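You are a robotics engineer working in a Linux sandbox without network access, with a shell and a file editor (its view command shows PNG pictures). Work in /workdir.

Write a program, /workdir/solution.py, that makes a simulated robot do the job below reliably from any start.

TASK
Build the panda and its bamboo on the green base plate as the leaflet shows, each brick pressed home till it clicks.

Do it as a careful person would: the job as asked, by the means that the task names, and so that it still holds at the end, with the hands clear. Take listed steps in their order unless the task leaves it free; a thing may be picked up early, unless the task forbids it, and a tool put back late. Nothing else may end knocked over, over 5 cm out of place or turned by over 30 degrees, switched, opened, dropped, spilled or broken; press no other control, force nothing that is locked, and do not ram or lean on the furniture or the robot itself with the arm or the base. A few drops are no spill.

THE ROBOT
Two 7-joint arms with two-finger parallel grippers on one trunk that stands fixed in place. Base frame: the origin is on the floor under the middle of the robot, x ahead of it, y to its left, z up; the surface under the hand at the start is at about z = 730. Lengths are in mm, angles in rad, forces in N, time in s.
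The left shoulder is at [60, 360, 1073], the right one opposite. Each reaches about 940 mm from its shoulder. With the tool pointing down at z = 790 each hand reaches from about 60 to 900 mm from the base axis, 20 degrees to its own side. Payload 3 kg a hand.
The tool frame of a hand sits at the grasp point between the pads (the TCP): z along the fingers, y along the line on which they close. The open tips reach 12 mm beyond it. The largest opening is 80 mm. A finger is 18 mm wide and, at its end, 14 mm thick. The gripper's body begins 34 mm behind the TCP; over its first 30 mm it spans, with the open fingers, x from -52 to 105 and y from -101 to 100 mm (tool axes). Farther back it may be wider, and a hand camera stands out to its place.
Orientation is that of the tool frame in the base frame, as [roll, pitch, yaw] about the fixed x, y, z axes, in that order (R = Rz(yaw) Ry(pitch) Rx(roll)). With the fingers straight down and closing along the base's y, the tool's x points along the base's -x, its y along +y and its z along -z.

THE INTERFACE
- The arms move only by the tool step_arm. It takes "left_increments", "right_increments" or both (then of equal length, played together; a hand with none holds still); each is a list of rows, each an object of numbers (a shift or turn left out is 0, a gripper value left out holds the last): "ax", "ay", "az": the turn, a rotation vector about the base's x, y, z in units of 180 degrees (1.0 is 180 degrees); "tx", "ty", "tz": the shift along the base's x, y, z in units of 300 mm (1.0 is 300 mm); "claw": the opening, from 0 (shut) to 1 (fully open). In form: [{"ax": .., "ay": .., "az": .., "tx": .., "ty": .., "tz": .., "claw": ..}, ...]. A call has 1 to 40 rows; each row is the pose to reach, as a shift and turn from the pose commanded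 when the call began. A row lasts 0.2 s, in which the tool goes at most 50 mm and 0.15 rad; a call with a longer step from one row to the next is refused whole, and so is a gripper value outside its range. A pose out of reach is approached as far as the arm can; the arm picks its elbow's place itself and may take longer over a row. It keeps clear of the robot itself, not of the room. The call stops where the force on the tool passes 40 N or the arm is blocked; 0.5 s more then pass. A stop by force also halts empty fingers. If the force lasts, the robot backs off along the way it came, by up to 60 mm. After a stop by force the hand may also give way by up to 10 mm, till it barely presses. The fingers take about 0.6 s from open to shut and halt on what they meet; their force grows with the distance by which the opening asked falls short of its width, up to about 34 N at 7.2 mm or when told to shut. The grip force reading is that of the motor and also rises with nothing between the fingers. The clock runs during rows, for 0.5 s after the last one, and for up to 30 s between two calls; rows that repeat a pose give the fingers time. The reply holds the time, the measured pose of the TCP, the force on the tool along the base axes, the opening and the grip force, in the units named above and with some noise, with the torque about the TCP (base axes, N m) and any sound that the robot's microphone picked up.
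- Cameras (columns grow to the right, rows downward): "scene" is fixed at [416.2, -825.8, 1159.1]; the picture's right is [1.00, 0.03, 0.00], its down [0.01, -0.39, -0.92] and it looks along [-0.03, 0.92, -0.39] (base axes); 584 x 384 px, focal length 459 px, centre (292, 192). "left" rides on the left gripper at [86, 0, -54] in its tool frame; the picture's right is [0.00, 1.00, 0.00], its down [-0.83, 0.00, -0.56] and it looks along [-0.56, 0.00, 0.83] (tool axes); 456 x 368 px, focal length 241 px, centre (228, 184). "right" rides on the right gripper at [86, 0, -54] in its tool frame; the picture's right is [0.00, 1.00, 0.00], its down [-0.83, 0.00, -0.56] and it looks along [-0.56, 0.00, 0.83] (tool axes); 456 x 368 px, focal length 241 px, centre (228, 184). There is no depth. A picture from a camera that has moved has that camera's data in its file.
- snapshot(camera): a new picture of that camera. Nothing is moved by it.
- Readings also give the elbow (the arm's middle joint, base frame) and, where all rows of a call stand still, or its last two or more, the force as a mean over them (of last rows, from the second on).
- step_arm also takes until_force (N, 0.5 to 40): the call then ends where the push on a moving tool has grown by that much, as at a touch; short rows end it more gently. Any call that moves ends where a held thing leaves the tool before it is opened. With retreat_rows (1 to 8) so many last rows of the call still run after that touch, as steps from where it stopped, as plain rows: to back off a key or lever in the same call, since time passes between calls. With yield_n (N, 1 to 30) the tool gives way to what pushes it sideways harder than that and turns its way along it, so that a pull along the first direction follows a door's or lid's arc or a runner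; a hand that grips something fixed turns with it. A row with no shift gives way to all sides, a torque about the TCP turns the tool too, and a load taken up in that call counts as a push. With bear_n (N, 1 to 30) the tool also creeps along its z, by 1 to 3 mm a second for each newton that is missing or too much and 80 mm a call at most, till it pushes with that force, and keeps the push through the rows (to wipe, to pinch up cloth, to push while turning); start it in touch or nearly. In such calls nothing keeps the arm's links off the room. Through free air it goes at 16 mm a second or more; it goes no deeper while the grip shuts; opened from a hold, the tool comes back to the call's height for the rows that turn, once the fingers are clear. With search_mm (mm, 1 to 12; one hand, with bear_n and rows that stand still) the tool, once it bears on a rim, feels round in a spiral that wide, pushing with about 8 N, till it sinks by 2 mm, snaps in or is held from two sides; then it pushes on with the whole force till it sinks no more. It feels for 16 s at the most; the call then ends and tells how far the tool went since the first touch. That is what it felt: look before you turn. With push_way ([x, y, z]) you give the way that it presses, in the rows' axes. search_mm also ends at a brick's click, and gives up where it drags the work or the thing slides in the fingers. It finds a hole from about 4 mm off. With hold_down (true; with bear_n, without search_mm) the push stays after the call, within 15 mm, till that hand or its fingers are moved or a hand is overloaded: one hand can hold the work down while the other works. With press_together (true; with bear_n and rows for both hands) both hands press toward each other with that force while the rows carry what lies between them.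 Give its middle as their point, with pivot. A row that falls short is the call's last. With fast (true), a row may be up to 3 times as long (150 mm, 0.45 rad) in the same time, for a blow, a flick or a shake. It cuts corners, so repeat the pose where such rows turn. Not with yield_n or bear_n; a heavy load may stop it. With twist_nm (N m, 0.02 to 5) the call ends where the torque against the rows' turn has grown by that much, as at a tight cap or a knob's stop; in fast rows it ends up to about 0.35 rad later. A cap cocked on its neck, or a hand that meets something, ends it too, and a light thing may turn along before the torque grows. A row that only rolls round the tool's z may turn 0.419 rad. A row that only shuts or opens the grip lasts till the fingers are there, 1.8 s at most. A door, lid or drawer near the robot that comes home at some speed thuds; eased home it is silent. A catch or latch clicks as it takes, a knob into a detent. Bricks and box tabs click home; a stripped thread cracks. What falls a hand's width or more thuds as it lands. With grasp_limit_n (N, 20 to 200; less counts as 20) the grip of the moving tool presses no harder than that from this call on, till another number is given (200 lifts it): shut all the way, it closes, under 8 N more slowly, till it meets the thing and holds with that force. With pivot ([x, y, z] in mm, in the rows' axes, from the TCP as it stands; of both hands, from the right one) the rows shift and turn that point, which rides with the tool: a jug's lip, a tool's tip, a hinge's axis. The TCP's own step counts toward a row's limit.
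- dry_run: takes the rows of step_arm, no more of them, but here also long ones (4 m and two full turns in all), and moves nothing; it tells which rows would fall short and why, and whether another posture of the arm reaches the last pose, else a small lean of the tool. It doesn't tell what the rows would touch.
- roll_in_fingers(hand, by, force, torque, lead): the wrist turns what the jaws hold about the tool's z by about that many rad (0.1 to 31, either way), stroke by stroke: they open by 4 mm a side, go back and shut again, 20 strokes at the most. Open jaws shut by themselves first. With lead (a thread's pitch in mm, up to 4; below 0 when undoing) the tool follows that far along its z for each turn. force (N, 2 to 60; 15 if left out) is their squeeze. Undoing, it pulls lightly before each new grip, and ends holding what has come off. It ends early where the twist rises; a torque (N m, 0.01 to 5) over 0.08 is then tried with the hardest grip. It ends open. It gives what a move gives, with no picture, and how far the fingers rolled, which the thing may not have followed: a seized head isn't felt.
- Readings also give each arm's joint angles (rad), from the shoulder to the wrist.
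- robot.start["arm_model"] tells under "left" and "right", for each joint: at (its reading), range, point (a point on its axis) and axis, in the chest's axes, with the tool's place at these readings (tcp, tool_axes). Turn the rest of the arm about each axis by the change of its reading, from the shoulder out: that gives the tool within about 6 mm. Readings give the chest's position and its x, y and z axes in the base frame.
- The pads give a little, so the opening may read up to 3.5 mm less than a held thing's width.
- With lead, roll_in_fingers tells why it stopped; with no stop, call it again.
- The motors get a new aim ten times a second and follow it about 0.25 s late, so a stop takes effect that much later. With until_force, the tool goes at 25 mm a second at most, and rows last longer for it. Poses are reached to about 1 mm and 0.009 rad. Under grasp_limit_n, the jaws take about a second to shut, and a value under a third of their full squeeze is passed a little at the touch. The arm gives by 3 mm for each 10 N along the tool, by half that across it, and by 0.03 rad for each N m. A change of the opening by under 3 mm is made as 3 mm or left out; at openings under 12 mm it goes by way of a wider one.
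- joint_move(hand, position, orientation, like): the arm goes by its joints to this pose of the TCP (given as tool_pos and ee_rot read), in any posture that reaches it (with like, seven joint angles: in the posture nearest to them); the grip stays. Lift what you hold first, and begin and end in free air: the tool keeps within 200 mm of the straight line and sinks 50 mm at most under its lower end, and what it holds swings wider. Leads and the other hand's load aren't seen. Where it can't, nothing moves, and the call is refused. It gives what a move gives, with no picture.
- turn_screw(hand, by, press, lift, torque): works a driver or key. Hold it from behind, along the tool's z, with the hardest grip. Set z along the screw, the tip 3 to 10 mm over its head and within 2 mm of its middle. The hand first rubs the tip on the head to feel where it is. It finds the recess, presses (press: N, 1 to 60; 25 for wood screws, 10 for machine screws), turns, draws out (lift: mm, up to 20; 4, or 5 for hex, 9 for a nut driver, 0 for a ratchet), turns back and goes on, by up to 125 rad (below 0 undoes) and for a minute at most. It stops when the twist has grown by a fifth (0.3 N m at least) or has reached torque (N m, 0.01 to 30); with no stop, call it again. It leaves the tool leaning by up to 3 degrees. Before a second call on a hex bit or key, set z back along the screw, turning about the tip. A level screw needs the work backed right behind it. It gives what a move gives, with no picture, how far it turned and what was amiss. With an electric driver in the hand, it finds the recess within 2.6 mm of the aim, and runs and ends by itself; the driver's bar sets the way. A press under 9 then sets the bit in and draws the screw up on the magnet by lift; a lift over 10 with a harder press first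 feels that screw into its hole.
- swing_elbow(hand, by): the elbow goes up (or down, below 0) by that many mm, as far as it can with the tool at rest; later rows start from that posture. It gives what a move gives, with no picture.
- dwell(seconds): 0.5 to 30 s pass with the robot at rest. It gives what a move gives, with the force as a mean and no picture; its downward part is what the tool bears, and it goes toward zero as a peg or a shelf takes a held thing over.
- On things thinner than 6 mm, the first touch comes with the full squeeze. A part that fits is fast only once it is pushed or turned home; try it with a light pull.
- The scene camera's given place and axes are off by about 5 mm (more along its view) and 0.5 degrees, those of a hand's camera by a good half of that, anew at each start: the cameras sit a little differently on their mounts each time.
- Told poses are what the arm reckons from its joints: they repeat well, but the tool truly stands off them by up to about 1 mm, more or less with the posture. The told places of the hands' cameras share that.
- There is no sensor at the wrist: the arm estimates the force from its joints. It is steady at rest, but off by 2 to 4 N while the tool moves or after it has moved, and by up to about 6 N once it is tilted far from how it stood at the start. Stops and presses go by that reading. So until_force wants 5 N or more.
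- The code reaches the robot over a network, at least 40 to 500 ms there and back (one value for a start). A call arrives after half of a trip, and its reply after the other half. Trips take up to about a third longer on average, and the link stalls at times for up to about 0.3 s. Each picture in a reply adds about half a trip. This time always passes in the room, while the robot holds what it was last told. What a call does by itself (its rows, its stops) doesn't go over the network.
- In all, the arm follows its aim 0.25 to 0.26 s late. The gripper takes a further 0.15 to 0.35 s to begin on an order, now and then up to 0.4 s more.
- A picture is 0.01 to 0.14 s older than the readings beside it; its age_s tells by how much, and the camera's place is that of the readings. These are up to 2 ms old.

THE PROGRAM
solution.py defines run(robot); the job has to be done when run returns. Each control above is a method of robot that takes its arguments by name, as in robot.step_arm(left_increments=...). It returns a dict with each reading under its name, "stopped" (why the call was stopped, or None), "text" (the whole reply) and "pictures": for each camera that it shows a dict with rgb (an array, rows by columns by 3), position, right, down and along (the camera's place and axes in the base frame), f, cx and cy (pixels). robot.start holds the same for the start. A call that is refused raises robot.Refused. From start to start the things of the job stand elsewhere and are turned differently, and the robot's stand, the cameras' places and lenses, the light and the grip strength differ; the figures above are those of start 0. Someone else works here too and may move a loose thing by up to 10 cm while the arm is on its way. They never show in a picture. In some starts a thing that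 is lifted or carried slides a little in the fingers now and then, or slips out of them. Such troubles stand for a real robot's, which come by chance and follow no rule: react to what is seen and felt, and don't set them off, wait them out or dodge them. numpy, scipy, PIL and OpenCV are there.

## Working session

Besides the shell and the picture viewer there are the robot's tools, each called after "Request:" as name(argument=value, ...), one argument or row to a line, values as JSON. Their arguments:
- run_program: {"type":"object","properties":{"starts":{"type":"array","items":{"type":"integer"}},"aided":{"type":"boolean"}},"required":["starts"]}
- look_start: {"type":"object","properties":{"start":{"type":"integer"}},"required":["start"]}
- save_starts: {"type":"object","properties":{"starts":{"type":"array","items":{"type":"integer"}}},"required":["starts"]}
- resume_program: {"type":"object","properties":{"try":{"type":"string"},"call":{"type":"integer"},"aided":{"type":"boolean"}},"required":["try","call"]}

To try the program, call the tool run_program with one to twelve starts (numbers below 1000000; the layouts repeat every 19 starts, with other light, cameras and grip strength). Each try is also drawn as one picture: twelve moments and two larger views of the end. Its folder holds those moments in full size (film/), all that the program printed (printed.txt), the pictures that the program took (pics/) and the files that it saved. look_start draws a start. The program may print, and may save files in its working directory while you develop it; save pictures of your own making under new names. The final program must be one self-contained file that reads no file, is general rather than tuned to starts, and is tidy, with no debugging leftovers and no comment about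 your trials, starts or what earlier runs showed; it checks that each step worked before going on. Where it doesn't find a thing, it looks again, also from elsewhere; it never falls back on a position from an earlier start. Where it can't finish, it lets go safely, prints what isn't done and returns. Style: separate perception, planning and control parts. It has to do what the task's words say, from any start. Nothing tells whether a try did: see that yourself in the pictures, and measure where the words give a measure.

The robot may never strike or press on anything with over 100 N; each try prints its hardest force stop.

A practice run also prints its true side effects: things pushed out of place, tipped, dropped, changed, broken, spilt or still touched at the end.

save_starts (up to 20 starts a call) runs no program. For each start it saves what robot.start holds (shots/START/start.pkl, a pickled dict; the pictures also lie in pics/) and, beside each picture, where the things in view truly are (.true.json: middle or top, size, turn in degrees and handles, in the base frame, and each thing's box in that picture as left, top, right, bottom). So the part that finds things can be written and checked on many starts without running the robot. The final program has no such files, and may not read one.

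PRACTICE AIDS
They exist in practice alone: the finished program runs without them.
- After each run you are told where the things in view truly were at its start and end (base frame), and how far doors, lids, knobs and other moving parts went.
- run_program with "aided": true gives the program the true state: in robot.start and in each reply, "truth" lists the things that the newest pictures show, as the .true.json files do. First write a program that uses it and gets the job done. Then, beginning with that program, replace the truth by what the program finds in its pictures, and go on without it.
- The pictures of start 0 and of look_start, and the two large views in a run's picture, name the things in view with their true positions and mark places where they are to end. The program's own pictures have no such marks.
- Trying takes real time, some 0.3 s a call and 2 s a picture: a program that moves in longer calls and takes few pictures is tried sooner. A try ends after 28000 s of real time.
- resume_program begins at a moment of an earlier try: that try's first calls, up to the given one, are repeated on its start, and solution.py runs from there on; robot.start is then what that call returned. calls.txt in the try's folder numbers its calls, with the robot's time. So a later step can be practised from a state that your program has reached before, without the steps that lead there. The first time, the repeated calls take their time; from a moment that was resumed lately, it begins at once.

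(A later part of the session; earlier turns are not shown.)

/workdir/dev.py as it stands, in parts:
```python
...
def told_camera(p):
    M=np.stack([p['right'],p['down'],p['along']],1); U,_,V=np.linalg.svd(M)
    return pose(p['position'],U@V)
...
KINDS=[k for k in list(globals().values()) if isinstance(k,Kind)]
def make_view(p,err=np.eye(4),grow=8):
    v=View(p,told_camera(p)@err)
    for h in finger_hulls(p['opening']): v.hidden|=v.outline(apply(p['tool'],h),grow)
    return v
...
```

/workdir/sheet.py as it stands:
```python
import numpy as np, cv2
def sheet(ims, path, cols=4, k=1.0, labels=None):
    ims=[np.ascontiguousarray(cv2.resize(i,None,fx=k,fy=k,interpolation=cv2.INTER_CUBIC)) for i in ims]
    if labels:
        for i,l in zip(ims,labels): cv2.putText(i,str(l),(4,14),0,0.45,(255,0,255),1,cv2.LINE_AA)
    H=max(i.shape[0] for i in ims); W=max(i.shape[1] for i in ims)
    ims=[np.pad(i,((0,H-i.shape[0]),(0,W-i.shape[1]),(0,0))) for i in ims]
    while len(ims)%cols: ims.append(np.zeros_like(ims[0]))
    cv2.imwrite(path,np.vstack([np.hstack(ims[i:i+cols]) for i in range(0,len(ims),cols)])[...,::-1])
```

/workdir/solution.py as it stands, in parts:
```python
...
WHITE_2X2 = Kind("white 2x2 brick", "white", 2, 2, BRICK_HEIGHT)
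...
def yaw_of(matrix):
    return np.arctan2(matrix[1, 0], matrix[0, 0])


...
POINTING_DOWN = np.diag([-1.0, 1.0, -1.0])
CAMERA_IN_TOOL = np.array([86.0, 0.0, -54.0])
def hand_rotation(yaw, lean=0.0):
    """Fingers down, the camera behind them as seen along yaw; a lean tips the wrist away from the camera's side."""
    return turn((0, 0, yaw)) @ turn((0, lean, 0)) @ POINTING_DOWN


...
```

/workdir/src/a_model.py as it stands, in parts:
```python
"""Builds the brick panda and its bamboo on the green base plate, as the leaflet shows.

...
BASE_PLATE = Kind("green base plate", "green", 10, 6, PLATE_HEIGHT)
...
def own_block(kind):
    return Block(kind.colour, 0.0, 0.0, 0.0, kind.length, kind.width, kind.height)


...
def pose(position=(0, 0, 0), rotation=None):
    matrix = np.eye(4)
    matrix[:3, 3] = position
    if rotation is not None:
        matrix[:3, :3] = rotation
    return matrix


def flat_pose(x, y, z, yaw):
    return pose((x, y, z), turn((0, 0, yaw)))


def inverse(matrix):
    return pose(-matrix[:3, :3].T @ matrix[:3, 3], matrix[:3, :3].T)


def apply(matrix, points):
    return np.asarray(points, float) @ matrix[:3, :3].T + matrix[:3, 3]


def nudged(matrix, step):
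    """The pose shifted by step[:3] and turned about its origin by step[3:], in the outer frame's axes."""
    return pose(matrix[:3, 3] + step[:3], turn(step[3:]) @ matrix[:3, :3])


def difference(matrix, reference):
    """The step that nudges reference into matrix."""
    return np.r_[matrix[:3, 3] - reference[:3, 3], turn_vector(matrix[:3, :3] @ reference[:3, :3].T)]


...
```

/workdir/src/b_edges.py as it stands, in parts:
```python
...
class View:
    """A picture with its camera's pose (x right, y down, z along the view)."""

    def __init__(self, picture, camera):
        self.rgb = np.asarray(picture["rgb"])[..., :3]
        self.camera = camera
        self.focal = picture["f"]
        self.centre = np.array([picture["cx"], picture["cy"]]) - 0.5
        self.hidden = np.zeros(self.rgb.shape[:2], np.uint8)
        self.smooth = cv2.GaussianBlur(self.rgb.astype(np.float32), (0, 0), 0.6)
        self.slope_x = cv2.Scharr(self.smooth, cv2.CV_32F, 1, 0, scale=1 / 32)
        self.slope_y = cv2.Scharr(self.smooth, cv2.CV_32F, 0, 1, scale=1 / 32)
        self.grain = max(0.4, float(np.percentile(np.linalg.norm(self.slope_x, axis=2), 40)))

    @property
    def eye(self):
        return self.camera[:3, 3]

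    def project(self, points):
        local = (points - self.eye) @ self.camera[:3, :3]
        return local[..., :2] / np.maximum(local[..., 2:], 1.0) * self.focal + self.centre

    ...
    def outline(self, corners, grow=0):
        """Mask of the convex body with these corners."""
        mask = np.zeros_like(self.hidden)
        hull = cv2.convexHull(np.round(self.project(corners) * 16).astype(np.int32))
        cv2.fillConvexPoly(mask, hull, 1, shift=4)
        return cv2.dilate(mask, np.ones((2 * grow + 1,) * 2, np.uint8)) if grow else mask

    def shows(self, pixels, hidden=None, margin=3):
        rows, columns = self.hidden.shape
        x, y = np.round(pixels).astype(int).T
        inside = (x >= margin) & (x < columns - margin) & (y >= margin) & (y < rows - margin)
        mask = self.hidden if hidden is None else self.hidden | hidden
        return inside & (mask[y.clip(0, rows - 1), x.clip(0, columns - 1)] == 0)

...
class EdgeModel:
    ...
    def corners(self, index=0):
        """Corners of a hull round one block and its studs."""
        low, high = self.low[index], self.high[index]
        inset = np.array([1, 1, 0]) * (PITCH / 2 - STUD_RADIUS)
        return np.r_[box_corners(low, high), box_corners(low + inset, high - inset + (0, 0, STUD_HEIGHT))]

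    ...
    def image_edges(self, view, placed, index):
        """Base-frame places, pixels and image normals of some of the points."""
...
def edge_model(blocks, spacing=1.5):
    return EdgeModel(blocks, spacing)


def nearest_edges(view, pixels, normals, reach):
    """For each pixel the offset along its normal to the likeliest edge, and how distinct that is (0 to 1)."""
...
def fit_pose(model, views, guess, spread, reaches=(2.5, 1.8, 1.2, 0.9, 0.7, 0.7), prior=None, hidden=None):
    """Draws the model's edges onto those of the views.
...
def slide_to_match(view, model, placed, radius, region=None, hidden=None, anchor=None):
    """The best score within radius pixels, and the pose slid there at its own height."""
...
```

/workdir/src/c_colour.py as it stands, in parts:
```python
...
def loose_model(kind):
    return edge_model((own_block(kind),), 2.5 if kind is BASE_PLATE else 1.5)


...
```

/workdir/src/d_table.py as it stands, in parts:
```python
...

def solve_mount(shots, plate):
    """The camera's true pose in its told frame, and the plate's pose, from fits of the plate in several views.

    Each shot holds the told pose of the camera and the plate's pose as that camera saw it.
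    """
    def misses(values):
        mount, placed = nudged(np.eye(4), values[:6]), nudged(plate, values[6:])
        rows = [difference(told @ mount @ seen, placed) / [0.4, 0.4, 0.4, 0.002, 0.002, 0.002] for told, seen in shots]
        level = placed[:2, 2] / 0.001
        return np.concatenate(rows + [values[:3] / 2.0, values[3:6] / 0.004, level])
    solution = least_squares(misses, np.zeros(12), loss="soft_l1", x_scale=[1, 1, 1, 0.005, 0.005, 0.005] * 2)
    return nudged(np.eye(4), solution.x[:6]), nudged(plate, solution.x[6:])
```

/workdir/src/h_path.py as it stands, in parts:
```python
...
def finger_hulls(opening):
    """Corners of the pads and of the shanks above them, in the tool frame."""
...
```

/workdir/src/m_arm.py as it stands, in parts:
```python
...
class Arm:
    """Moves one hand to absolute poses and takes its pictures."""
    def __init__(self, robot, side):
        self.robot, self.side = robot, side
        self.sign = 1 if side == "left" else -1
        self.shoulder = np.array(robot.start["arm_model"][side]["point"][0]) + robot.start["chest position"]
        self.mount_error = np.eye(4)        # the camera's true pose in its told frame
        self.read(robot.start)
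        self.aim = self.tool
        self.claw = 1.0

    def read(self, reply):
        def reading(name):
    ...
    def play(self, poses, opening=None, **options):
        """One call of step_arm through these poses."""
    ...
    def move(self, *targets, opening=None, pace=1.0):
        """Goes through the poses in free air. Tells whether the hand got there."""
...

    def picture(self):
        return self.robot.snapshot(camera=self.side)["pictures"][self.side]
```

```bash
cd /workdir && cat > t.py <<'EOF'
from dev import *
np.set_printoptions(precision=2)
NOM=pose([86,0,-54],np.array([[0,1,0],[-.8281,0,-.5606],[-.5606,0,.8281]]).T)
U,_,V=np.linalg.svd(NOM[:3,:3]); NOM[:3,:3]=U@V
def go(P,plate,name):
    m=edge_model((own_block(BASE_PLATE),),1.5)
    shots=[]
    for p in P:
        v=make_view(p); v.camera=p['tool']@NOM
        sc,g=slide_to_match(v,m,plate,10)
        f=fit_pose(m,[v],g,[5,5,5,.03,.03,.03])
        seen=inverse(v.camera)@f.pose
        a=difference(f.pose,plate); b=difference(told_camera(p)@seen,plate)
        print(name,round(f.support,2),'nominal',a[:3],a[3:]*1000,'  told',b[:3],b[3:]*1000)
        shots.append((v.camera,seen))
    if len(P)>2:
        mount,pl=solve_mount(shots,plate); print('mount',difference(mount,np.eye(4))*[1,1,1,1e3,1e3,1e3],'plate',difference(pl,plate)*[1,1,1,1e3,1e3,1e3])
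        for c,s in shots: print('   ',difference(c@mount@s,pl)*[1,1,1,1e3,1e3,1e3])
P=pickle.load(open('runs/004_start0/pics.pkl','rb'))
for p in P: p['tool']=pose(p['pose'][0],p['pose'][1]); p['opening']=p['w']
go([p for p in P if p['tag']=='cal'],flat_pose(515,54,736,np.radians(80)),'004')
for d in sorted(glob.glob('runs/00[78]_*')):
  P,T=pickle.load(open(f'{d}/pics.pkl','rb'))
  t=[t for t in T if t['name']=='green base plate'][0]
  for s in ('left','right'): go([p for p in P if p['side']==s and p['tag']=='cal'],flat_pose(*t['centre'][:2],736,np.radians(t['yaw'])),d[5:]+s[0])
EOF
python3 t.py
```

```text
004 0.79 nominal [ 1.86 -0.21 -1.24] [3.23 3.44 4.15]   told [ 2.33 -2.04  0.01] [4.73 2.56 6.44]
004 0.75 nominal [ 0.33  0.56 -1.86] [3.65 2.87 4.28]   told [ 1.48 -1.91 -0.55] [2.86 2.   4.14]
004 0.8 nominal [ 2.1  -0.31 -0.68] [ 4.06 -3.99  7.14]   told [ 2.41 -2.24  0.48] [ 2.76 -4.05  7.04]
004 0.75 nominal [ 1.86  1.23 -2.17] [ 7.08  2.03 10.21]   told [ 1.52 -0.26 -0.  ] [8.13 3.86 6.95]
004 0.72 nominal [ 0.92 -2.17 -1.7 ] [-2.06 -2.51  0.53]   told [ 0.71 -3.69 -0.23] [-4.56 -1.64  4.6 ]
004 0.67 nominal [ 1.12 -0.56 -1.24] [5.21 9.87 5.7 ]   told [ 1.99 -1.89  0.46] [5.66 7.86 7.18]
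004 0.67 nominal [ 0.95 -0.27 -2.04] [-5.31  0.49  3.48]   told [ 2.02 -1.49 -0.76] [-5.37 -1.3   2.64]
mount [-0.12 -0.27 -2.15  0.49  0.43 -6.1 ] plate [ 0.32 -0.2   0.16  0.29  0.78 10.36]
    [ 0.04  0.14  0.18 -0.01  3.73 -0.94]
    [-0.7   0.75  0.05  2.88  2.65  0.  ]
    [-0.08  0.07  0.31 -0.38 -3.49  1.09]
    [ 0.91  0.06 -0.75  4.84 -1.12  5.13]
    [ 0.22 -0.51 -0.27 -2.37 -0.23 -4.53]
    [-0.75 -0.23  0.16  1.89 10.14  0.6 ]
    [ 0.21 -0.1  -0.04 -5.07  0.09 -0.79]
007_start0l 0.69 nominal [-0.77  1.52  1.6 ] [11.86  8.14 10.96]   told [-0.24  1.65  2.12] [10.34  5.28  9.29]
007_start0l 0.68 nominal [0.34 2.13 0.97] [ 4.52 -5.77 11.61]   told [0.54 1.89 1.5 ] [ 2.27 -5.63 10.12]
007_start0r 0.71 nominal [ 0.84  0.   -1.68] [4.69 6.24 6.41]   told [ 2.07 -1.77 -0.35] [6.59 1.84 4.17]
007_start0r 0.7 nominal [ 0.46  1.36 -1.44] [0.52 1.42 8.62]   told [ 1.2  -0.08  0.06] [2.94 0.53 5.83]
007_start11l 0.7 nominal [-0.49  1.26 -0.17] [0.11 3.64 3.68]   told [0.37 1.65 0.35] [3.59 0.32 4.08]
007_start11l 0.67 nominal [ 1.02  0.65 -0.51] [-5.09  1.45  1.81]   told [ 1.36  0.66 -0.11] [-3.78 -0.15  3.28]
007_start11r 0.74 nominal [-1.04  2.58 -3.24] [-1.38  9.01  6.72]   told [-1.95  2.38 -1.59] [1.63 6.69 5.55]
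007_start11r 0.75 nominal [-2.67  0.94 -2.82] [-6.1   3.73  8.74]   told [-4.22  0.86 -1.47] [-2.01  4.6   6.48]
008_start12l 0.53 nominal [-0.31  2.92  2.96] [ 4.84  6.82 -3.9 ]   told [-0.35  2.94  3.8 ] [ 2.08  5.99 -3.38]
008_start12l 0.61 nominal [3.24 2.51 2.91] [16.45 -3.86 -4.58]   told [2.27 2.87 3.48] [15.31 -0.94 -1.86]
008_start12r 0.65 nominal [-0.11  2.28 -1.75] [1.11 7.63 5.34]   told [ 1.76  2.81 -0.02] [2.89 7.72 4.68]
008_start12r 0.67 nominal [-1.53  1.23 -1.8 ] [-10.39  -0.77   6.63]   told [-0.59  2.25 -0.21] [-9.46  3.65  5.6 ]
008_start2l 0.72 nominal [-1.47  1.32 -0.33] [-3.31  6.12 -1.3 ]   told [-1.68  0.68 -0.21] [-5.38  3.45  1.63]
008_start2l 0.73 nominal [ 0.83  1.12 -1.36] [-0.05  5.58 -5.86]   told [ 0.67  0.55 -0.85] [-2.01  4.12 -1.05]
008_start2r 0.72 nominal [-1.27 -0.54  1.41] [-6.71 12.46 -1.8 ]   told [-1.09  1.1   3.44] [-7.33  8.52  0.99]
008_start2r 0.76 nominal [-0.18 -1.5   1.56] [-8.55  0.23 -2.85]   told [0.25 0.25 3.07] [-7.72 -2.16 -1.54]
008_start6l 0.76 nominal [ 0.79 -0.08 -7.12] [ -3.39  10.28 -15.09]   told [ 0.98 -0.59 -6.52] [ -3.89   9.42 -13.38]
008_start6l 0.51 nominal [-0.4  -1.35 -4.95] [ -8.97  20.53 -19.75]   told [-0.56 -1.92 -4.2 ] [-11.05  22.   -17.93]
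008_start6r 0.76 nominal [ 3.82 -0.7   5.2 ] [-0.2  -5.07 -9.82]   told [ 2.11 -0.1   6.02] [-0.72 -3.46 -9.18]
008_start6r 0.8 nominal [1.76 1.54 5.57] [ 5.52  1.62 -7.09]   told [-0.26  2.7   6.93] [ 7.48  2.64 -8.51]
008_start7l 0.72 nominal [-1.97 -1.32  0.49] [ 0.62 12.8  -2.93]   told [-2.59 -0.95  0.69] [ 2.01 11.95 -2.91]
008_start7l 0.73 nominal [-1.6   0.57  0.34] [5.38 0.15 1.4 ]   told [-2.63  0.76  0.59] [ 6.5   0.85 -1.76]
008_start7r 0.6 nominal [-1.53 -1.81 -1.73] [-7.67 17.3   4.04]   told [-0.64  0.54  0.13] [-6.05 15.84  5.1 ]
008_start7r 0.61 nominal [ 1.52 -1.69 -2.66] [-6.76 -7.02  5.35]   told [ 2.4   0.8  -0.56] [-2.03 -5.91  4.05]
008_start9l 0.62 nominal [1.16 3.29 2.6 ] [ -2.91  -1.67 -10.68]   told [2.01 4.1  3.38] [ -2.15  -4.55 -11.15]
008_start9l 0.64 nominal [3.12 1.8  2.45] [  2.99   6.24 -11.21]   told [3.68 2.36 2.84] [  1.11   3.97 -12.53]
008_start9r 0.69 nominal [-3.34  2.39 -3.63] [-1.6   6.67 -9.97]   told [-1.25  0.74 -2.05] [  0.18   0.88 -11.48]
008_start9r 0.71 nominal [-2.64 -1.57 -4.55] [-9.75  0.9  -8.2 ]   told [-1.15 -2.6  -2.78] [-8.   -1.29 -9.58]
```

```bash
cd /workdir && cat > t.py <<'EOF'
from dev import *
np.set_printoptions(precision=2)
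NOM=pose([86,0,-54],np.array([[0,1,0],[-.8281,0,-.5606],[-.5606,0,.8281]]).T)
U,_,V=np.linalg.svd(NOM[:3,:3]); NOM[:3,:3]=U@V
def go(P,plate,name):
    m=edge_model((own_block(BASE_PLATE),),1.5)
    marks=[]
    for p in P:
        v=make_view(p); v.camera=p['tool']@NOM
        if not v.shows(v.project(plate[None,:3,3]),margin=20).all(): continue
        sc,g=slide_to_match(v,m,plate,10)
        f=fit_pose(m,[v],g,[8,8,8,.03,.03,.03]); f=fit_pose(m,[v],f.pose,[8,8,8,.03,.03,.03])
        if f.support<0.42: print('skip',f.support); continue
        idx=m.seen(v,f.pose); _,px,n=m.image_edges(v,f.pose,idx); o,d=nearest_edges(v,px,n,0.7)
        w=d*np.exp(-.5*(o/.7)**2)
        marks.append((p['tool'],m.points[idx],px+n*o[:,None],n,np.sqrt(w),v,f.support))
    for mode in ('f','fk','fkc'):
      def misses(x,raw=False):
        mount=NOM@nudged(np.eye(4),x[:6]); pl=nudged(plate,x[6:12]); out=[]
        for i,(tool,pts,px,n,w,v,_) in enumerate(marks):
            c=nudged(tool,x[16+6*i:22+6*i])@mount
            l=apply(inverse(c)@pl,pts); u=l[:,:2]/l[:,2:]
            u=u*(1+x[13]*(u**2).sum(1,keepdims=True))*v.focal*(1+x[12])+v.centre+x[14:16]
            out.append(((u-px)*n).sum(1)*w/1.0)
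        if raw: return np.concatenate(out)
        sg=np.r_[[3,3,3,.01,.01,.01],[20,20,20,.001,.001,.1],.03,.05 if 'k' in mode else 1e-5,[3 if 'c' in mode else 1e-3]*2,[.3,.3,.3,.001,.001,.001]*len(marks)]
        return np.r_[np.concatenate(out),x/sg]
      n=16+6*len(marks)
      r=least_squares(misses,np.zeros(n),x_scale='jac',method='lm'); x=r.x
      sd=np.sqrt(np.diag(np.linalg.inv(r.jac.T@r.jac)))
      K=np.array([1,1,1,1e3,1e3,1e3])
      print(name,len(marks),mode,'cost %.1f'%r.cost,'mount',x[:6]*K,'plate',x[6:12]*K,'f%% %.2f(%.2f) k %.3f(%.3f)'%(100*x[12],100*sd[12],x[13],sd[13]),x[14:16])
P=pickle.load(open('runs/004_start0/pics.pkl','rb'))
for p in P: p['tool']=pose(p['pose'][0],p['pose'][1]); p['opening']=p['w']
go([p for p in P if p['tag']=='cal'],flat_pose(515,54,736,np.radians(80)),'004')
for d in sorted(glob.glob('runs/00[78]_*')):
  P,T=pickle.load(open(f'{d}/pics.pkl','rb'))
  t=[t for t in T if t['name']=='green base plate'][0]
  for s in ('left','right'): go([p for p in P if p['side']==s],flat_pose(*t['centre'][:2],736,np.radians(t['yaw'])),d[5:]+s[0])
EOF
time python3 t.py
```

```text
004 7 f cost 756.2 mount [ 0.1   0.4  -2.69  1.99 -0.14 -5.33] plate [ 0.46 -0.1   0.69  0.79  0.78  9.66] f% 0.09(0.15) k -0.000(0.000) [-0. -0.]
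004 7 fk cost 747.8 mount [ 0.11  0.28 -1.93  1.32 -0.16 -5.34] plate [ 0.49 -0.11  0.7   0.79  0.86  9.66] f% -0.18(0.16) k -0.009(0.002) [-0. -0.]
004 7 fkc cost 747.6 mount [ 0.06  0.27 -1.82  2.   -0.38 -5.48] plate [ 0.5  -0.11  0.7   0.75  0.86  9.82] f% -0.24(0.21) k -0.008(0.002) [-0.11 -0.19]
007_start0l 5 f cost 586.0 mount [ 1.3   0.05  0.41 -3.68 -7.17 -1.43] plate [ 0.38  1.4   1.48  0.75  1.24 11.42] f% -0.03(0.21) k 0.000(0.000) [-0.  0.]
007_start0l 5 fk cost 585.3 mount [ 1.41  0.16  0.46 -3.35 -7.65 -1.56] plate [ 0.41  1.34  1.43  0.8   1.3  11.45] f% -0.07(0.21) k 0.002(0.001) [-0.  0.]
007_start0l 5 fkc cost 585.1 mount [ 1.3   0.12  0.42 -3.47 -8.18 -1.54] plate [ 0.36  1.34  1.36  0.71  1.27 11.43] f% -0.03(0.24) k 0.002(0.002) [-0.22  0.04]
007_start0r 4 f cost 431.1 mount [ 0.27 -0.4  -0.29  0.71 -0.96 -4.57] plate [ 0.13  0.08 -0.3   0.01  0.35 11.17] f% -0.63(0.27) k -0.000(0.000) [-0.  0.]
007_start0r 4 fk cost 430.5 mount [ 0.34 -0.58 -0.4   0.03 -1.35 -4.89] plate [ 0.12 -0.01 -0.23  0.17  0.38 11.46] f% -0.58(0.27) k -0.002(0.001) [-0.  0.]
007_start0r 4 fkc cost 429.7 mount [ 0.32 -0.54 -0.37 -1.61 -2.45 -4.7 ] plate [ 0.07  0.1  -0.53  0.11  0.41 11.39] f% -0.48(0.31) k -0.003(0.002) [-0.4   0.56]
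007_start11l 4 f cost 385.0 mount [-1.32  1.54  0.4   4.    1.07 -5.13] plate [ 0.    0.02  0.14 -0.43  0.32  8.47] f% -0.33(0.23) k -0.000(0.000) [-0. -0.]
007_start11l 4 fk cost 379.5 mount [-1.67  1.36  0.23  3.18  2.86 -4.95] plate [-0.06  0.25  0.54 -0.52  0.18  8.75] f% -0.34(0.23) k -0.005(0.002) [-0. -0.]
007_start11l 4 fkc cost 378.9 mount [-1.65  1.33  0.23  5.07  2.2  -4.75] plate [ 0.01  0.35  0.82 -0.55  0.24  8.62] f% -0.43(0.27) k -0.005(0.002) [-0.24 -0.61]
007_start11r 3 f cost 308.8 mount [-1.89 -0.56  0.12 -4.18 -0.28  1.95] plate [-0.72  0.76 -2.87 -0.84  0.32  5.13] f% -0.12(0.30) k -0.000(0.000) [0. 0.]
007_start11r 3 fk cost 307.3 mount [-1.71 -0.81 -0.01 -5.15 -0.88  1.16] plate [-0.79  0.67 -2.79 -0.64  0.23  5.78] f% -0.03(0.31) k -0.003(0.002) [-0.  0.]
007_start11r 3 fkc cost 305.9 mount [-1.62 -0.97 -0.12 -8.94 -1.41  1.21] plate [-0.95  0.85 -3.55 -0.61  0.18  5.93] f% 0.31(0.41) k -0.005(0.002) [-0.27  1.11]
008_start12l 4 f cost 389.4 mount [-0.94  0.02 -0.17 -8.98 -5.05 -7.34] plate [1.5  0.54 4.04 1.85 0.06 0.37] f% -0.14(0.36) k -0.000(0.000) [-0. -0.]
008_start12l 4 fk cost 388.4 mount [-1.12 -0.21 -0.3  -9.69 -4.34 -7.12] plate [ 1.44  0.63  4.06  1.61 -0.06  0.34] f% -0.05(0.37) k -0.002(0.001) [-0.  0.]
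008_start12l 4 fkc cost 388.3 mount [ -1.17  -0.23  -0.33 -10.28  -4.44  -7.21] plate [ 1.39  0.6   3.88  1.6  -0.08  0.38] f% 0.03(0.43) k -0.002(0.002) [-0.03  0.23]
008_start12r 6 f cost 645.1 mount [-1.46 -0.8  -0.23 -5.34 -0.55  3.68] plate [-0.06  1.24 -1.72 -0.84  0.18  1.36] f% 0.09(0.21) k -0.000(0.000) [ 0. -0.]
008_start12r 6 fk cost 642.6 mount [-1.23 -1.16 -0.36 -6.35 -1.7   3.58] plate [-0.11  1.05 -1.67 -0.55  0.05  1.22] f% 0.17(0.21) k -0.003(0.001) [ 0. -0.]
008_start12r 6 fkc cost 642.3 mount [-1.2  -1.23 -0.39 -5.51 -0.94  3.49] plate [-0.07  0.96 -1.45 -0.53  0.09  1.25] f% 0.11(0.23) k -0.002(0.001) [ 0.29 -0.35]
008_start2l 4 f cost 472.0 mount [-2.02  1.15  0.02 -2.57  4.21  0.33] plate [-0.03  0.03  0.47  0.11  1.14 -0.09] f% -0.38(0.22) k -0.000(0.000) [-0.  0.]
008_start2l 4 fk cost 472.0 mount [-2.02  1.13  0.01 -2.67  4.25  0.36] plate [-0.03  0.04  0.49  0.1   1.15 -0.12] f% -0.37(0.22) k -0.000(0.002) [-0.  0.]
008_start2l 4 fkc cost 471.7 mount [-2.17  1.07 -0.04 -3.17  3.55  0.39] plate [-0.09  0.03  0.35 -0.01  1.1  -0.17] f% -0.30(0.27) k -0.001(0.003) [-0.28  0.15]
008_start2r 3 f cost 282.5 mount [-0.91 -0.24  0.19 -7.84  4.97 -1.54] plate [ 0.02 -0.41  2.08  0.    0.44  0.74] f% -0.25(0.30) k -0.000(0.000) [ 0. -0.]
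008_start2r 3 fk cost 282.2 mount [-0.9  -0.35  0.14 -8.37  4.77 -1.72] plate [ 0.04 -0.48  2.18  0.12  0.46  0.92] f% -0.24(0.30) k -0.001(0.002) [0. 0.]
008_start2r 3 fkc cost 282.1 mount [-0.82 -0.36  0.11 -8.99  4.86 -1.53] plate [ 0.01 -0.46  2.05  0.14  0.45  0.75] f% -0.18(0.33) k -0.002(0.002) [0.08 0.22]
008_start6l 5 f cost 466.6 mount [ -1.04  -4.85  -2.75 -10.58   0.46  -7.04] plate [-1.76 -0.57 -7.27 -1.13  0.87 -8.4 ] f% 0.93(0.25) k -0.000(0.000) [0. 0.]
008_start6l 5 fk cost 465.1 mount [ -1.3   -4.9   -2.78 -10.4    1.19  -6.83] plate [-1.88 -0.58 -7.38 -1.2   0.64 -8.47] f% 1.02(0.25) k -0.002(0.001) [0. 0.]
008_start6l 5 fkc cost 462.7 mount [ -1.03  -4.67  -2.62 -11.12   3.32  -7.66] plate [-1.87 -0.76 -7.66 -1.05  0.57 -7.86] f% 1.02(0.29) k -0.003(0.002) [0.92 0.45]
008_start6r 3 f cost 291.5 mount [ 0.15 -1.02 -0.38  5.7  -1.38 -0.3 ] plate [ 1.37 -0.86  5.36 -0.09  0.07 -9.54] f% -0.24(0.31) k -0.000(0.000) [-0. -0.]
008_start6r 3 fk cost 291.1 mount [ 0.18 -1.16 -0.45  5.11 -1.47 -0.7 ] plate [ 1.36 -0.89  5.37 -0.    0.05 -9.15] f% -0.16(0.32) k -0.003(0.003) [-0.  0.]
008_start6r 3 fkc cost 290.8 mount [ 0.03 -1.11 -0.39  4.81 -2.34 -0.5 ] plate [ 1.39 -0.85  5.33 -0.04  0.07 -9.29] f% -0.17(0.36) k -0.004(0.004) [-0.38  0.12]
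008_start7l 3 f cost 301.0 mount [ 1.85  0.91  0.88 -3.65 -4.21 -2.32] plate [-0.29 -0.61  0.94 -0.68  0.75 -0.87] f% -0.49(0.33) k -0.000(0.000) [-0. -0.]
008_start7l 3 fk cost 299.8 mount [ 1.71  0.71  0.77 -4.45 -3.49 -2.05] plate [-0.32 -0.49  1.07 -0.87  0.71 -1.01] f% -0.46(0.33) k -0.002(0.001) [ 0. -0.]
008_start7l 3 fkc cost 298.1 mount [ 1.97  0.88  0.94 -1.16 -2.84 -1.75] plate [-0.11 -0.32  1.93 -0.74  0.79 -1.04] f% -0.85(0.39) k -0.001(0.002) [ 0.19 -1.09]
008_start7r 5 f cost 525.8 mount [ 0.45  0.7   0.61 -6.16  4.01  4.54] plate [ 0.55  0.08 -1.27 -0.17  0.51  1.6 ] f% -0.48(0.20) k -0.000(0.000) [ 0. -0.]
008_start7r 5 fk cost 525.0 mount [ 0.55  0.6   0.5  -6.5   3.48  4.45] plate [ 0.53 -0.01 -1.18 -0.14  0.49  1.6 ] f% -0.44(0.21) k -0.002(0.001) [ 0. -0.]
008_start7r 5 fkc cost 523.7 mount [ 0.49  0.45  0.51 -4.68  4.22  4.34] plate [ 0.64 -0.2  -0.78  0.01  0.6   1.62] f% -0.57(0.23) k -0.001(0.002) [ 0.29 -0.74]
008_start9l 3 f cost 312.7 mount [-3.02 -0.27 -0.75 -2.04  4.03 -4.66] plate [ 1.01  1.2   2.82  0.43  0.04 -4.8 ] f% 0.38(0.32) k -0.000(0.000) [ 0. -0.]
008_start9l 3 fk cost 311.8 mount [-3.11 -0.48 -0.86 -2.91  4.31 -3.99] plate [ 0.96  1.25  2.85  0.31 -0.01 -5.33] f% 0.49(0.33) k -0.003(0.002) [ 0. -0.]
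008_start9l 3 fkc cost 311.5 mount [-2.94 -0.35 -0.76 -2.06  5.32 -4.  ] plate [ 1.05  1.29  3.13  0.44  0.03 -5.31] f% 0.33(0.45) k -0.003(0.003) [ 0.36 -0.23]
008_start9r 4 f cost 403.3 mount [-1.44  1.9   1.11 -6.76 -2.11 -1.07] plate [-0.16  0.68 -2.71 -0.47 -0.53 -8.5 ] f% -0.69(0.23) k 0.000(0.000) [ 0. -0.]
008_start9r 4 fk cost 403.3 mount [-1.44  1.9   1.11 -6.75 -2.09 -1.07] plate [-0.15  0.69 -2.72 -0.47 -0.53 -8.49] f% -0.69(0.23) k 0.000(0.002) [ 0. -0.]
008_start9r 4 fkc cost 402.7 mount [-1.5   1.89  1.13 -4.9  -1.43 -1.25] plate [-0.08  0.59 -2.4  -0.47 -0.47 -8.41] f% -0.79(0.27) k 0.001(0.002) [ 0.21 -0.6 ]
real	0m25.217s
user	0m28.123s
sys	0m0.593s
```

```bash
cd /workdir && python3 - <<'EOF'
import re
s=open('src/d_table.py').read()
s=s[:s.index('def solve_mount')]+'''def solve_mount(shots, mount, level):
    """The camera's true pose on the hand, and the base plate's pose, from fits of the plate in several views.

    The plate lies flat at the level that the hand has felt.
    """
    slack = np.diag([0.3, 0.3, 0.3, 0.0015, 0.0015, 0.001]) ** 2
    seen = [(view.tool, inverse(view.camera) @ fit.pose,
             np.linalg.cholesky(np.linalg.inv(np.linalg.inv(fit.information) + slack)).T) for view, fit in shots]

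    def unpack(values):
        return mount @ nudged(np.eye(4), values[:6]), flat_pose(values[6], values[7], level, values[8])

    def misses(values):
        trial, plate = unpack(values)
        rows = [weight @ difference(tool @ trial @ local, plate) for tool, local, weight in seen]
        return np.concatenate(rows + [values[:6] / [4, 4, 8, 0.008, 0.008, 0.008]])
    first = shots[0][1].pose
    solution = least_squares(misses, np.r_[np.zeros(6), first[:2, 3], yaw_of(first)], loss="soft_l1", x_scale="jac")
    return unpack(solution.x)
'''
open('src/d_table.py','w').write(s)
s=open('src/b_edges.py').read()
s=s.replace('''    """A picture with its camera's pose (x right, y down, z along the view)."""

    def __init__(self, picture, camera):
        self.rgb = np.asarray(picture["rgb"])[..., :3]
        self.camera = camera
''','''    """A picture with the poses of its hand and its camera (x right, y down, z along the view)."""

    def __init__(self, picture, tool, mount):
        self.rgb = np.asarray(picture["rgb"])[..., :3]
        self.tool, self.camera = tool, tool @ mount
''')
open('src/b_edges.py','w').write(s)
s=open('src/m_arm.py').read()
s=s.replace('''        self.mount_error = np.eye(4)        # the camera's true pose in its told frame
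        self.read(robot.start)
''','''        self.read(robot.start)
        told = robot.start["pictures"][side]
        axes = Rotation.from_matrix(np.stack([told["right"], told["down"], told["along"]], 1)).as_matrix()
        self.mount = inverse(self.tool) @ pose(told["position"], axes)
''')
s=s.replace('''    def picture(self):
        return self.robot.snapshot(camera=self.side)["pictures"][self.side]
''','''    def look(self):
        view = View(self.robot.snapshot(camera=self.side)["pictures"][self.side], self.tool, self.mount)
        for hull in finger_hulls(self.opening):
            view.hidden |= view.outline(apply(self.tool, hull), grow=3)
        return view
''')
open('src/m_arm.py','w').write(s)
s=open('dev.py').read()
s=s.replace('''def make_view(p,err=np.eye(4),grow=8):
    v=View(p,told_camera(p)@err)''','''def make_view(p,mount=None,grow=8):
    v=View(p,p['tool'],inverse(p['tool'])@told_camera(p) if mount is None else mount)''')
open('dev.py','w').write(s)
EOF
cat > exp1.py <<'EOF'
import pickle
np.set_printoptions(precision=2,suppress=True,linewidth=170)
K=np.array([1,1,1,1e3,1e3,1e3])
def run(robot):
    pics=[]
    L,a=Arm(robot,'left'),Arm(robot,'right')
    def look(tag):
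        v=a.look(); pics.append(dict(rgb=v.rgb,f=v.focal,cx=228,cy=184,tool=v.tool,mount=a.mount,opening=a.opening,tag=tag)); pickle.dump(pics,open('pics.pkl','wb')); return v
    L.move(pose((380,500,1060),hand_rotation(0)))
    plate=flat_pose(515,54,736,np.radians(80))
    m=edge_model((own_block(BASE_PLATE),),1.5); shots=[]
    for yaw,lean in ((0,20),(80,0),(-50,0)):
        R=hand_rotation(np.radians(yaw),np.radians(lean))
        cam=plate[:3,3]-R@np.array([-.56,0,.83])*170
        a.move(pose(cam-R@CAMERA_IN_TOOL,R)); v=look('cal')
        sc,g=slide_to_match(v,m,plate,12)
        f=fit_pose(m,[v],g,[8,8,8,.03,.03,.03]); f=fit_pose(m,[v],f.pose,[8,8,8,.03,.03,.03]); shots.append((v,f)); print(f.support)
    def touch(x,y,z,opening):
        R=hand_rotation(0)
        a.move(pose((x,y,z+25),R),opening=opening); a.move(pose((x,y,z+8),R))
        r=a.play([pose((x,y,z+8-i),R) for i in np.arange(1.5,18,1.5)],until_force=5)
        print('touch',opening,a.tool[:3,3],a.force,r['stopped']); got=a.tool[2,3]
        a.play([a.aim]*2); print('   then',a.tool[:3,3],a.force)
        a.move(pose((x,y,z+40),R)); return got
    z=touch(515,54,759,0); touch(515,54,759,40); zm=touch(520,-70,748,0); touch(520,-70,748,50)
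    old=a.mount; a.mount,plate=solve_mount(shots,a.mount,zm-12); print('mount',difference(inverse(old)@a.mount,np.eye(4))*K,plate[:3,3],np.degrees(yaw_of(plate)))
    bm=loose_model(WHITE_2X2)
    brick=flat_pose(391,-334,736,np.radians(31.8))
    G=pose((0,0,16),POINTING_DOWN)
    a.move(pose((391,-334,830),(brick@G)[:3,:3]),opening=56); a.move(nudged(brick@G,np.r_[0,0,45,0,0,0])); v=look('over')
    sc,g=slide_to_match(v,bm,brick,12); f=fit_pose(bm,[v],g,[3,3,2,.02,.02,.1]); print('brick',f.support,difference(f.pose,brick)*K)
    brick=flat_pose(*f.pose[:3,3],yaw_of(f.pose))
    a.move(brick@G); a.play([a.aim],opening=0); held=inverse(a.tool)@brick; held[1,3]=0; print(a.opening)
    a.move(nudged(a.aim,np.r_[0,0,60,0,0,0]))
    def measure(tag):
        nonlocal held,plate
        v=look(tag); guess=a.tool@held
        Rt=np.kron(np.eye(2),a.tool[:3,:3]); info=Rt@np.diag(np.array([2,.5,2,.01,.04,.01])**-2.)@Rt.T
        f=fit_pose(bm,[v],guess,info); held=inverse(a.tool)@f.pose
        g=fit_pose(m,[v],plate,[2,2,1,.002,.002,.01],hidden=v.outline(apply(f.pose,bm.corners()),3)); plate=g.pose
        target=plate@flat_pose((2.5-4.5)*16,(3.5-2.5)*16,6.4,np.pi/2)
        print(tag,'sup %.2f %.2f'%(f.support,g.support),'held',difference(held,inverse(G))*K,'plate',plate[:3,3],'rel',difference(inverse(target)@f.pose,np.eye(4))*K)
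        return target
    target=plate@flat_pose((2.5-4.5)*16,(3.5-2.5)*16,6.4,np.pi/2)
    def at(target,dx,dy,dz): return target@pose((dx,dy,dz))@inverse(held)
    a.move(at(target,0,0,60),at(target,0,0,20)); target=measure('h20')
    a.move(at(target,0,0,8)); target=measure('h8')
    for dx,dy in ((2,0),(0,2),(1.4,0),(0,-1.4),(0.8,0),(0,0)):
        a.move(at(target,dx,dy,8)); target=measure(f'o{dx},{dy}')
        r=a.play([at(target,dx,dy,z) for z in np.arange(7,-2.1,-1)],until_force=5)
        print('   down',difference(inverse(target)@a.tool@held,np.eye(4))*K,a.force,r['stopped'],[k for k in r if 'ound' in k]); measure('down')
        if (inverse(target)@a.tool@held)[2,3]<1.5: break
        a.move(at(target,dx,dy,8))
    for z in np.arange(-1,-12,-1.5):
        r=a.play([at(target,dx,dy,z)]*2); print('   press',z,difference(inverse(target)@a.tool@held,np.eye(4))*K,a.force,r['stopped'],{k:r[k] for k in r if 'ound' in k})
        if 'click' in r['text']: print(r['text'],list(r)); break
    measure('pressed')
    a.move(at(target,0,0,0)); a.play([a.aim],opening=45); a.move(at(target,0,0,10)); 
    v=look('after'); f=fit_pose(bm,[v],target,[2,2,2,.02,.02,.02]); g=fit_pose(m,[v],plate,[2,2,1,.002,.002,.01],hidden=v.outline(apply(f.pose,bm.corners()),3))
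    print('after',difference(inverse(g.pose@flat_pose((2.5-4.5)*16,(3.5-2.5)*16,6.4,np.pi/2))@f.pose,np.eye(4))*K)
    a.move(at(target,0,0,100))
EOF
cat src/[a-y]_*.py exp1.py > solution.py; python3 -c "import solution"
```

```text
(no output)
```

Request:
run_program(
  starts=[0],
  aided=true,
)

```text
start 0: the program ran to its end; ended at 106 s after 81 calls; force stops 0; side effects: none; picture: runs/009_start0/film.png
truly, at the start (base frame, mm): green base plate middle [515.0, 54.0, 741.0], turned 80.0 degrees; white two-by-two brick middle [341.0, 533.0, 742.0], turned 34.0 degrees; black two-by-four brick middle [335.0, 52.0, 748.0], turned -112.0 degrees; black two-by-four brick middle [626.0, -9.0, 748.0], turned 160.0 degrees; white two-by-two building plate middle [651.0, 280.0, 739.0], turned 8.0 degrees; white two-by-two building plate middle [522.0, 477.0, 740.0], turned -57.0 degrees; white two-by-four brick middle [611.0, 463.0, 748.0], turned -60.0 degrees; black two-by-six brick middle [428.0, -160.0, 748.0], turned -89.0 degrees; white two-by-six brick middle [356.0, -230.0, 748.0], turned -91.0 degrees; white two-by-two brick middle [391.0, -334.0, 748.0], turned 122.0 degrees; black one-by-two brick middle [492.0, 410.0, 748.0], turned 35.0 degrees; black one-by-two brick middle [412.0, 199.0, 748.0], turned 119.0 degrees; white one-by-two brick middle [378.0, -141.0, 748.0], turned 130.0 degrees; white one-by-two brick middle [300.0, 387.0, 748.0], turned 78.0 degrees; white two-by-six brick middle [613.0, -287.0, 748.0], turned 73.0 degrees; black two-by-two brick middle [288.0, -137.0, 748.0], turned 76.0 degrees
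truly, at the end (base frame, mm): green base plate middle [514.0, 54.0, 741.0], turned 81.0 degrees; white two-by-two brick middle [341.0, 533.0, 742.0], turned 34.0 degrees; black two-by-four brick middle [335.0, 52.0, 748.0], turned -112.0 degrees; black two-by-four brick middle [626.0, -9.0, 748.0], turned 160.0 degrees; white two-by-two building plate middle [651.0, 280.0, 739.0], turned 8.0 degrees; white two-by-two building plate middle [522.0, 477.0, 740.0], turned -57.0 degrees; white two-by-four brick middle [611.0, 463.0, 748.0], turned -60.0 degrees; black two-by-six brick middle [428.0, -160.0, 748.0], turned -89.0 degrees; white two-by-six brick middle [356.0, -229.0, 748.0], turned -91.0 degrees; white two-by-two brick middle [494.0, 26.0, 758.0], turned -100.0 degrees; black one-by-two brick middle [492.0, 410.0, 748.0], turned 35.0 degrees; black one-by-two brick middle [412.0, 199.0, 748.0], turned 119.0 degrees; white one-by-two brick middle [378.0, -141.0, 748.0], turned 130.0 degrees; white one-by-two brick middle [300.0, 387.0, 748.0], turned 78.0 degrees; white two-by-six brick middle [613.0, -287.0, 748.0], turned 73.0 degrees; black two-by-two brick middle [288.0, -137.0, 748.0], turned 76.0 degrees
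the commanded pose now lies on the row's line, as far along as the tool got []
down sup 0.67 0.79 held [ 1.24 -0.27 -1.   -2.92 23.58 -0.27] plate [515.45  54.04 736.17] rel [ 1.3  -0.37  4.81  3.93  1.34  1.8 ]
o0,-1.4 sup 0.67 0.79 held [ 1.23 -0.26 -0.95 -2.91 24.54 -0.14] plate [515.53  54.18 736.31] rel [ 0.82 -1.44  7.83 -4.14 -0.91  1.74]
   down [ 0.76 -1.76  4.83 -4.14 -0.91  1.74] [-0.5  0.1  2.5] stopped in row 5 (right hand): the force on the tool changed by as much as was asked; the commanded pose now lies on the row's line, as far along as the tool got []
down sup 0.67 0.79 held [ 1.21 -0.27 -1.   -3.03 22.8  -0.38] plate [515.27  54.2  736.3 ] rel [ 0.53 -1.8   4.88 -4.02 -2.45  1.32]
o0.8,0 sup 0.67 0.80 held [ 1.24 -0.27 -0.98 -3.21 24.02 -0.75] plate [515.33  54.25 736.2 ] rel [ 0.22  0.26  8.26  4.52  0.95 -6.82]
   down [-0.18  0.1   3.57  4.52  0.95 -6.82] [-0.2 -0.5  1.9] stopped in row 7 (right hand): the force on the tool changed by as much as was asked; the commanded pose now lies on the row's line, as far along as the tool got []
down sup 0.67 0.79 held [ 1.14 -0.26 -0.95 -3.58 23.35 -0.93] plate [515.29  54.09 736.15] rel [-0.37  0.08  3.59  5.12  0.44  2.12]
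o0,0 sup 0.67 0.34 held [ 1.25 -0.26 -0.98 -3.71 23.92 -1.13] plate [515.78  53.67 737.27] rel [ 0.76  0.07  6.87 -3.18 -0.49  7.82]
   down [ 0.15 -0.14  3.77 -2.22 -5.48  1.84] [0.5 0.2 0. ] stopped in row 8 (right hand): the force on the tool changed by as much as was asked; the commanded pose now lies on the row's line, as far along as the tool got []
down sup 0.67 0.35 held [ 1.22 -0.26 -0.99 -3.82 23.58 -1.33] plate [516.13  54.03 737.42] rel [ 0.68  0.17  3.62 -2.26 -5.46 -5.09]
   press -1.0 [ 0.22 -0.29  3.39 -2.1   6.18  1.05] [-3.6 -2.7 11.5] None {}
   press -2.5 [ 0.12 -0.34  3.39 -4.1   6.18  1.01] [-4.4 -3.5 13.8] None {}
   press -4.0 [-0.06 -0.47  3.39 -4.1   6.18  1.01] [-5.2 -4.  16.2] None {}
   press -5.5 [-0.19 -0.46  3.29 -2.1   8.18  1.05] [-6.8 -5.4 20.8] None {}
   press -7.0 [-0.27 -0.59  3.3  -3.1   8.18 -0.97] [-5.5 -4.1 24.5] None {}
   press -8.5 [-0.45 -0.72  3.2  -3.1   8.18 -0.97] [-6.2 -4.7 26.7] None {}
   press -10.0 [-0.63 -0.86  3.2  -3.1   8.18 -0.97] [-6.8 -5.3 29.1] None {}
   press -11.5 [-0.91 -0.91  2.4  -3.1   7.18  1.03] [-7.5 -6.3 32. ] None {}
pressed sup 0.71 0.60 held [ 0.28 -0.25 -1.47 -3.7  -2.5  -1.05] plate [514.62  54.4  736.28] rel [ -1.06  -0.48   3.89  -3.55 -19.13  -5.31]
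after [-0.14  0.33 -0.14 -3.2   0.42  9.37]
```

```bash
cd /workdir && cat runs/009_start0/printed.txt | cut -c1-190 | head -40; rm -f v/*.png; cat > t.py <<'EOF'
from dev import *
P=pickle.load(open('runs/009_start0/pics.pkl','rb'))
print([p['tag'] for p in P])
sel=[P[i] for i in (4,5,-6,-3,-2,-1)]
sheet([p['rgb'][120:330,130:330] for p in sel],'v/a.png',3,2.5,[p['tag'] for p in sel])
EOF
python3 t.py
```

```text
0.7519169722984244
0.7574561721864809
0.7581296582965891
touch 0 [515.2  54.2 758.9] [-0.4 -0.6  1.9] stopped in row 8 (right hand): the force on the tool changed by as much as was asked; the commanded pose now lies on the row's line, as far along
   then [515.2  54.2 758.9] [-0.4 -0.2  1.5]
touch 40 [514.9  54.  758.9] [-0.3 -0.5  1.3] stopped in row 8 (right hand): the force on the tool changed by as much as was asked; the commanded pose now lies on the row's line, as far alon
   then [514.9  54.1 758.9] [-0.4 -0.6  1.6]
touch 0 [520.  -70.7 748.3] [-0.5 -1.3  2.4] stopped in row 8 (right hand): the force on the tool changed by as much as was asked; the commanded pose now lies on the row's line, as far along
   then [520.  -70.7 748.3] [-0.6 -1.1  2.6]
touch 50 [519.6 -69.9 748.3] [ 0.7 -0.9  2.8] stopped in row 7 (right hand): the force on the tool changed by as much as was asked; the commanded pose now lies on the row's line, as far alon
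   then [519.5 -69.9 748.3] [ 0.7 -1.   2.6]
mount [ 1.94 -1.39 -1.55  0.76 -2.21 -0.27] [514.97  53.8  736.3 ] 80.35881153773003
brick 0.8743609900914477 [ 0.4   0.16  0.14  5.64 -8.57  0.79]
31.2
h20 sup 0.70 0.80 held [ 1.12 -0.27 -0.89 -1.63 19.77 -0.97] plate [515.49  54.21 736.3 ] rel [-0.68  0.02 21.67 -0.16 13.7   2.62]
h8 sup 0.67 0.78 held [ 1.27 -0.28 -1.   -2.37 23.88 -0.37] plate [515.69  54.01 736.47] rel [ 0.27 -0.17  8.31  2.69  7.21  1.25]
o2,0 sup 0.66 0.79 held [ 1.34 -0.27 -1.05 -2.45 23.66 -0.42] plate [515.41  54.17 736.41] rel [ 1.26  0.06  8.49  3.76 -0.15  1.31]
   down [ 1.39 -0.73  4.79  3.76 -0.15  1.31] [ 0.2  0.5 -0.2] stopped in row 7 (right hand): the force on the tool changed by as much as was asked; the commanded pose now lies on the row's 
down sup 0.66 0.79 held [ 1.26 -0.28 -1.03 -2.47 23.3  -0.42] plate [515.67  54.13 736.25] rel [ 1.76 -0.73  4.9   3.64  0.57  0.64]
o0,2 sup 0.66 0.80 held [ 1.29 -0.27 -1.   -2.56 24.3  -0.18] plate [515.82  53.95 736.26] rel [ 0.97  2.21  8.15 -4.64  1.1   1.23]
   down [ 0.49  2.54  4.95 -4.64  1.1   1.23] [0.4 0.  1.3] stopped in row 6 (right hand): the force on the tool changed by as much as was asked; the commanded pose now lies on the row's lin
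down sup 0.66 0.79 held [ 1.26 -0.27 -1.02 -2.45 23.52 -0.28] plate [515.52  54.29 736.32] rel [ 0.16  2.81  4.9  -4.82  0.43  1.57]
o1.4,0 sup 0.67 0.80 held [ 1.26 -0.27 -0.99 -2.61 24.09 -0.32] plate [515.61  54.33 736.56] rel [ 0.88 -0.14  7.83  3.62  2.41  0.76]
   down [ 1.38 -0.05  4.42  3.62  1.41  1.76] [0.  0.  1.5] stopped in row 7 (right hand): the force on the tool changed by as much as was asked; the commanded pose now lies on the row's lin
down sup 0.67 0.79 held [ 1.24 -0.27 -1.   -2.92 23.58 -0.27] plate [515.45  54.04 736.17] rel [ 1.3  -0.37  4.81  3.93  1.34  1.8 ]
o0,-1.4 sup 0.67 0.79 held [ 1.23 -0.26 -0.95 -2.91 24.54 -0.14] plate [515.53  54.18 736.31] rel [ 0.82 -1.44  7.83 -4.14 -0.91  1.74]
   down [ 0.76 -1.76  4.83 -4.14 -0.91  1.74] [-0.5  0.1  2.5] stopped in row 5 (right hand): the force on the tool changed by as much as was asked; the commanded pose now lies on the row's 
down sup 0.67 0.79 held [ 1.21 -0.27 -1.   -3.03 22.8  -0.38] plate [515.27  54.2  736.3 ] rel [ 0.53 -1.8   4.88 -4.02 -2.45  1.32]
o0.8,0 sup 0.67 0.80 held [ 1.24 -0.27 -0.98 -3.21 24.02 -0.75] plate [515.33  54.25 736.2 ] rel [ 0.22  0.26  8.26  4.52  0.95 -6.82]
   down [-0.18  0.1   3.57  4.52  0.95 -6.82] [-0.2 -0.5  1.9] stopped in row 7 (right hand): the force on the tool changed by as much as was asked; the commanded pose now lies on the row's 
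down sup 0.67 0.79 held [ 1.14 -0.26 -0.95 -3.58 23.35 -0.93] plate [515.29  54.09 736.15] rel [-0.37  0.08  3.59  5.12  0.44  2.12]
o0,0 sup 0.67 0.34 held [ 1.25 -0.26 -0.98 -3.71 23.92 -1.13] plate [515.78  53.67 737.27] rel [ 0.76  0.07  6.87 -3.18 -0.49  7.82]
   down [ 0.15 -0.14  3.77 -2.22 -5.48  1.84] [0.5 0.2 0. ] stopped in row 8 (right hand): the force on the tool changed by as much as was asked; the commanded pose now lies on the row's lin
down sup 0.67 0.35 held [ 1.22 -0.26 -0.99 -3.82 23.58 -1.33] plate [516.13  54.03 737.42] rel [ 0.68  0.17  3.62 -2.26 -5.46 -5.09]
   press -1.0 [ 0.22 -0.29  3.39 -2.1   6.18  1.05] [-3.6 -2.7 11.5] None {}
   press -2.5 [ 0.12 -0.34  3.39 -4.1   6.18  1.01] [-4.4 -3.5 13.8] None {}
   press -4.0 [-0.06 -0.47  3.39 -4.1   6.18  1.01] [-5.2 -4.  16.2] None {}
   press -5.5 [-0.19 -0.46  3.29 -2.1   8.18  1.05] [-6.8 -5.4 20.8] None {}
   press -7.0 [-0.27 -0.59  3.3  -3.1   8.18 -0.97] [-5.5 -4.1 24.5] None {}
   press -8.5 [-0.45 -0.72  3.2  -3.1   8.18 -0.97] [-6.2 -4.7 26.7] None {}
['cal', 'cal', 'cal', 'over', 'h20', 'h8', 'o2,0', 'down', 'o0,2', 'down', 'o1.4,0', 'down', 'o0,-1.4', 'down', 'o0.8,0', 'down', 'o0,0', 'down', 'pressed', 'after']
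```

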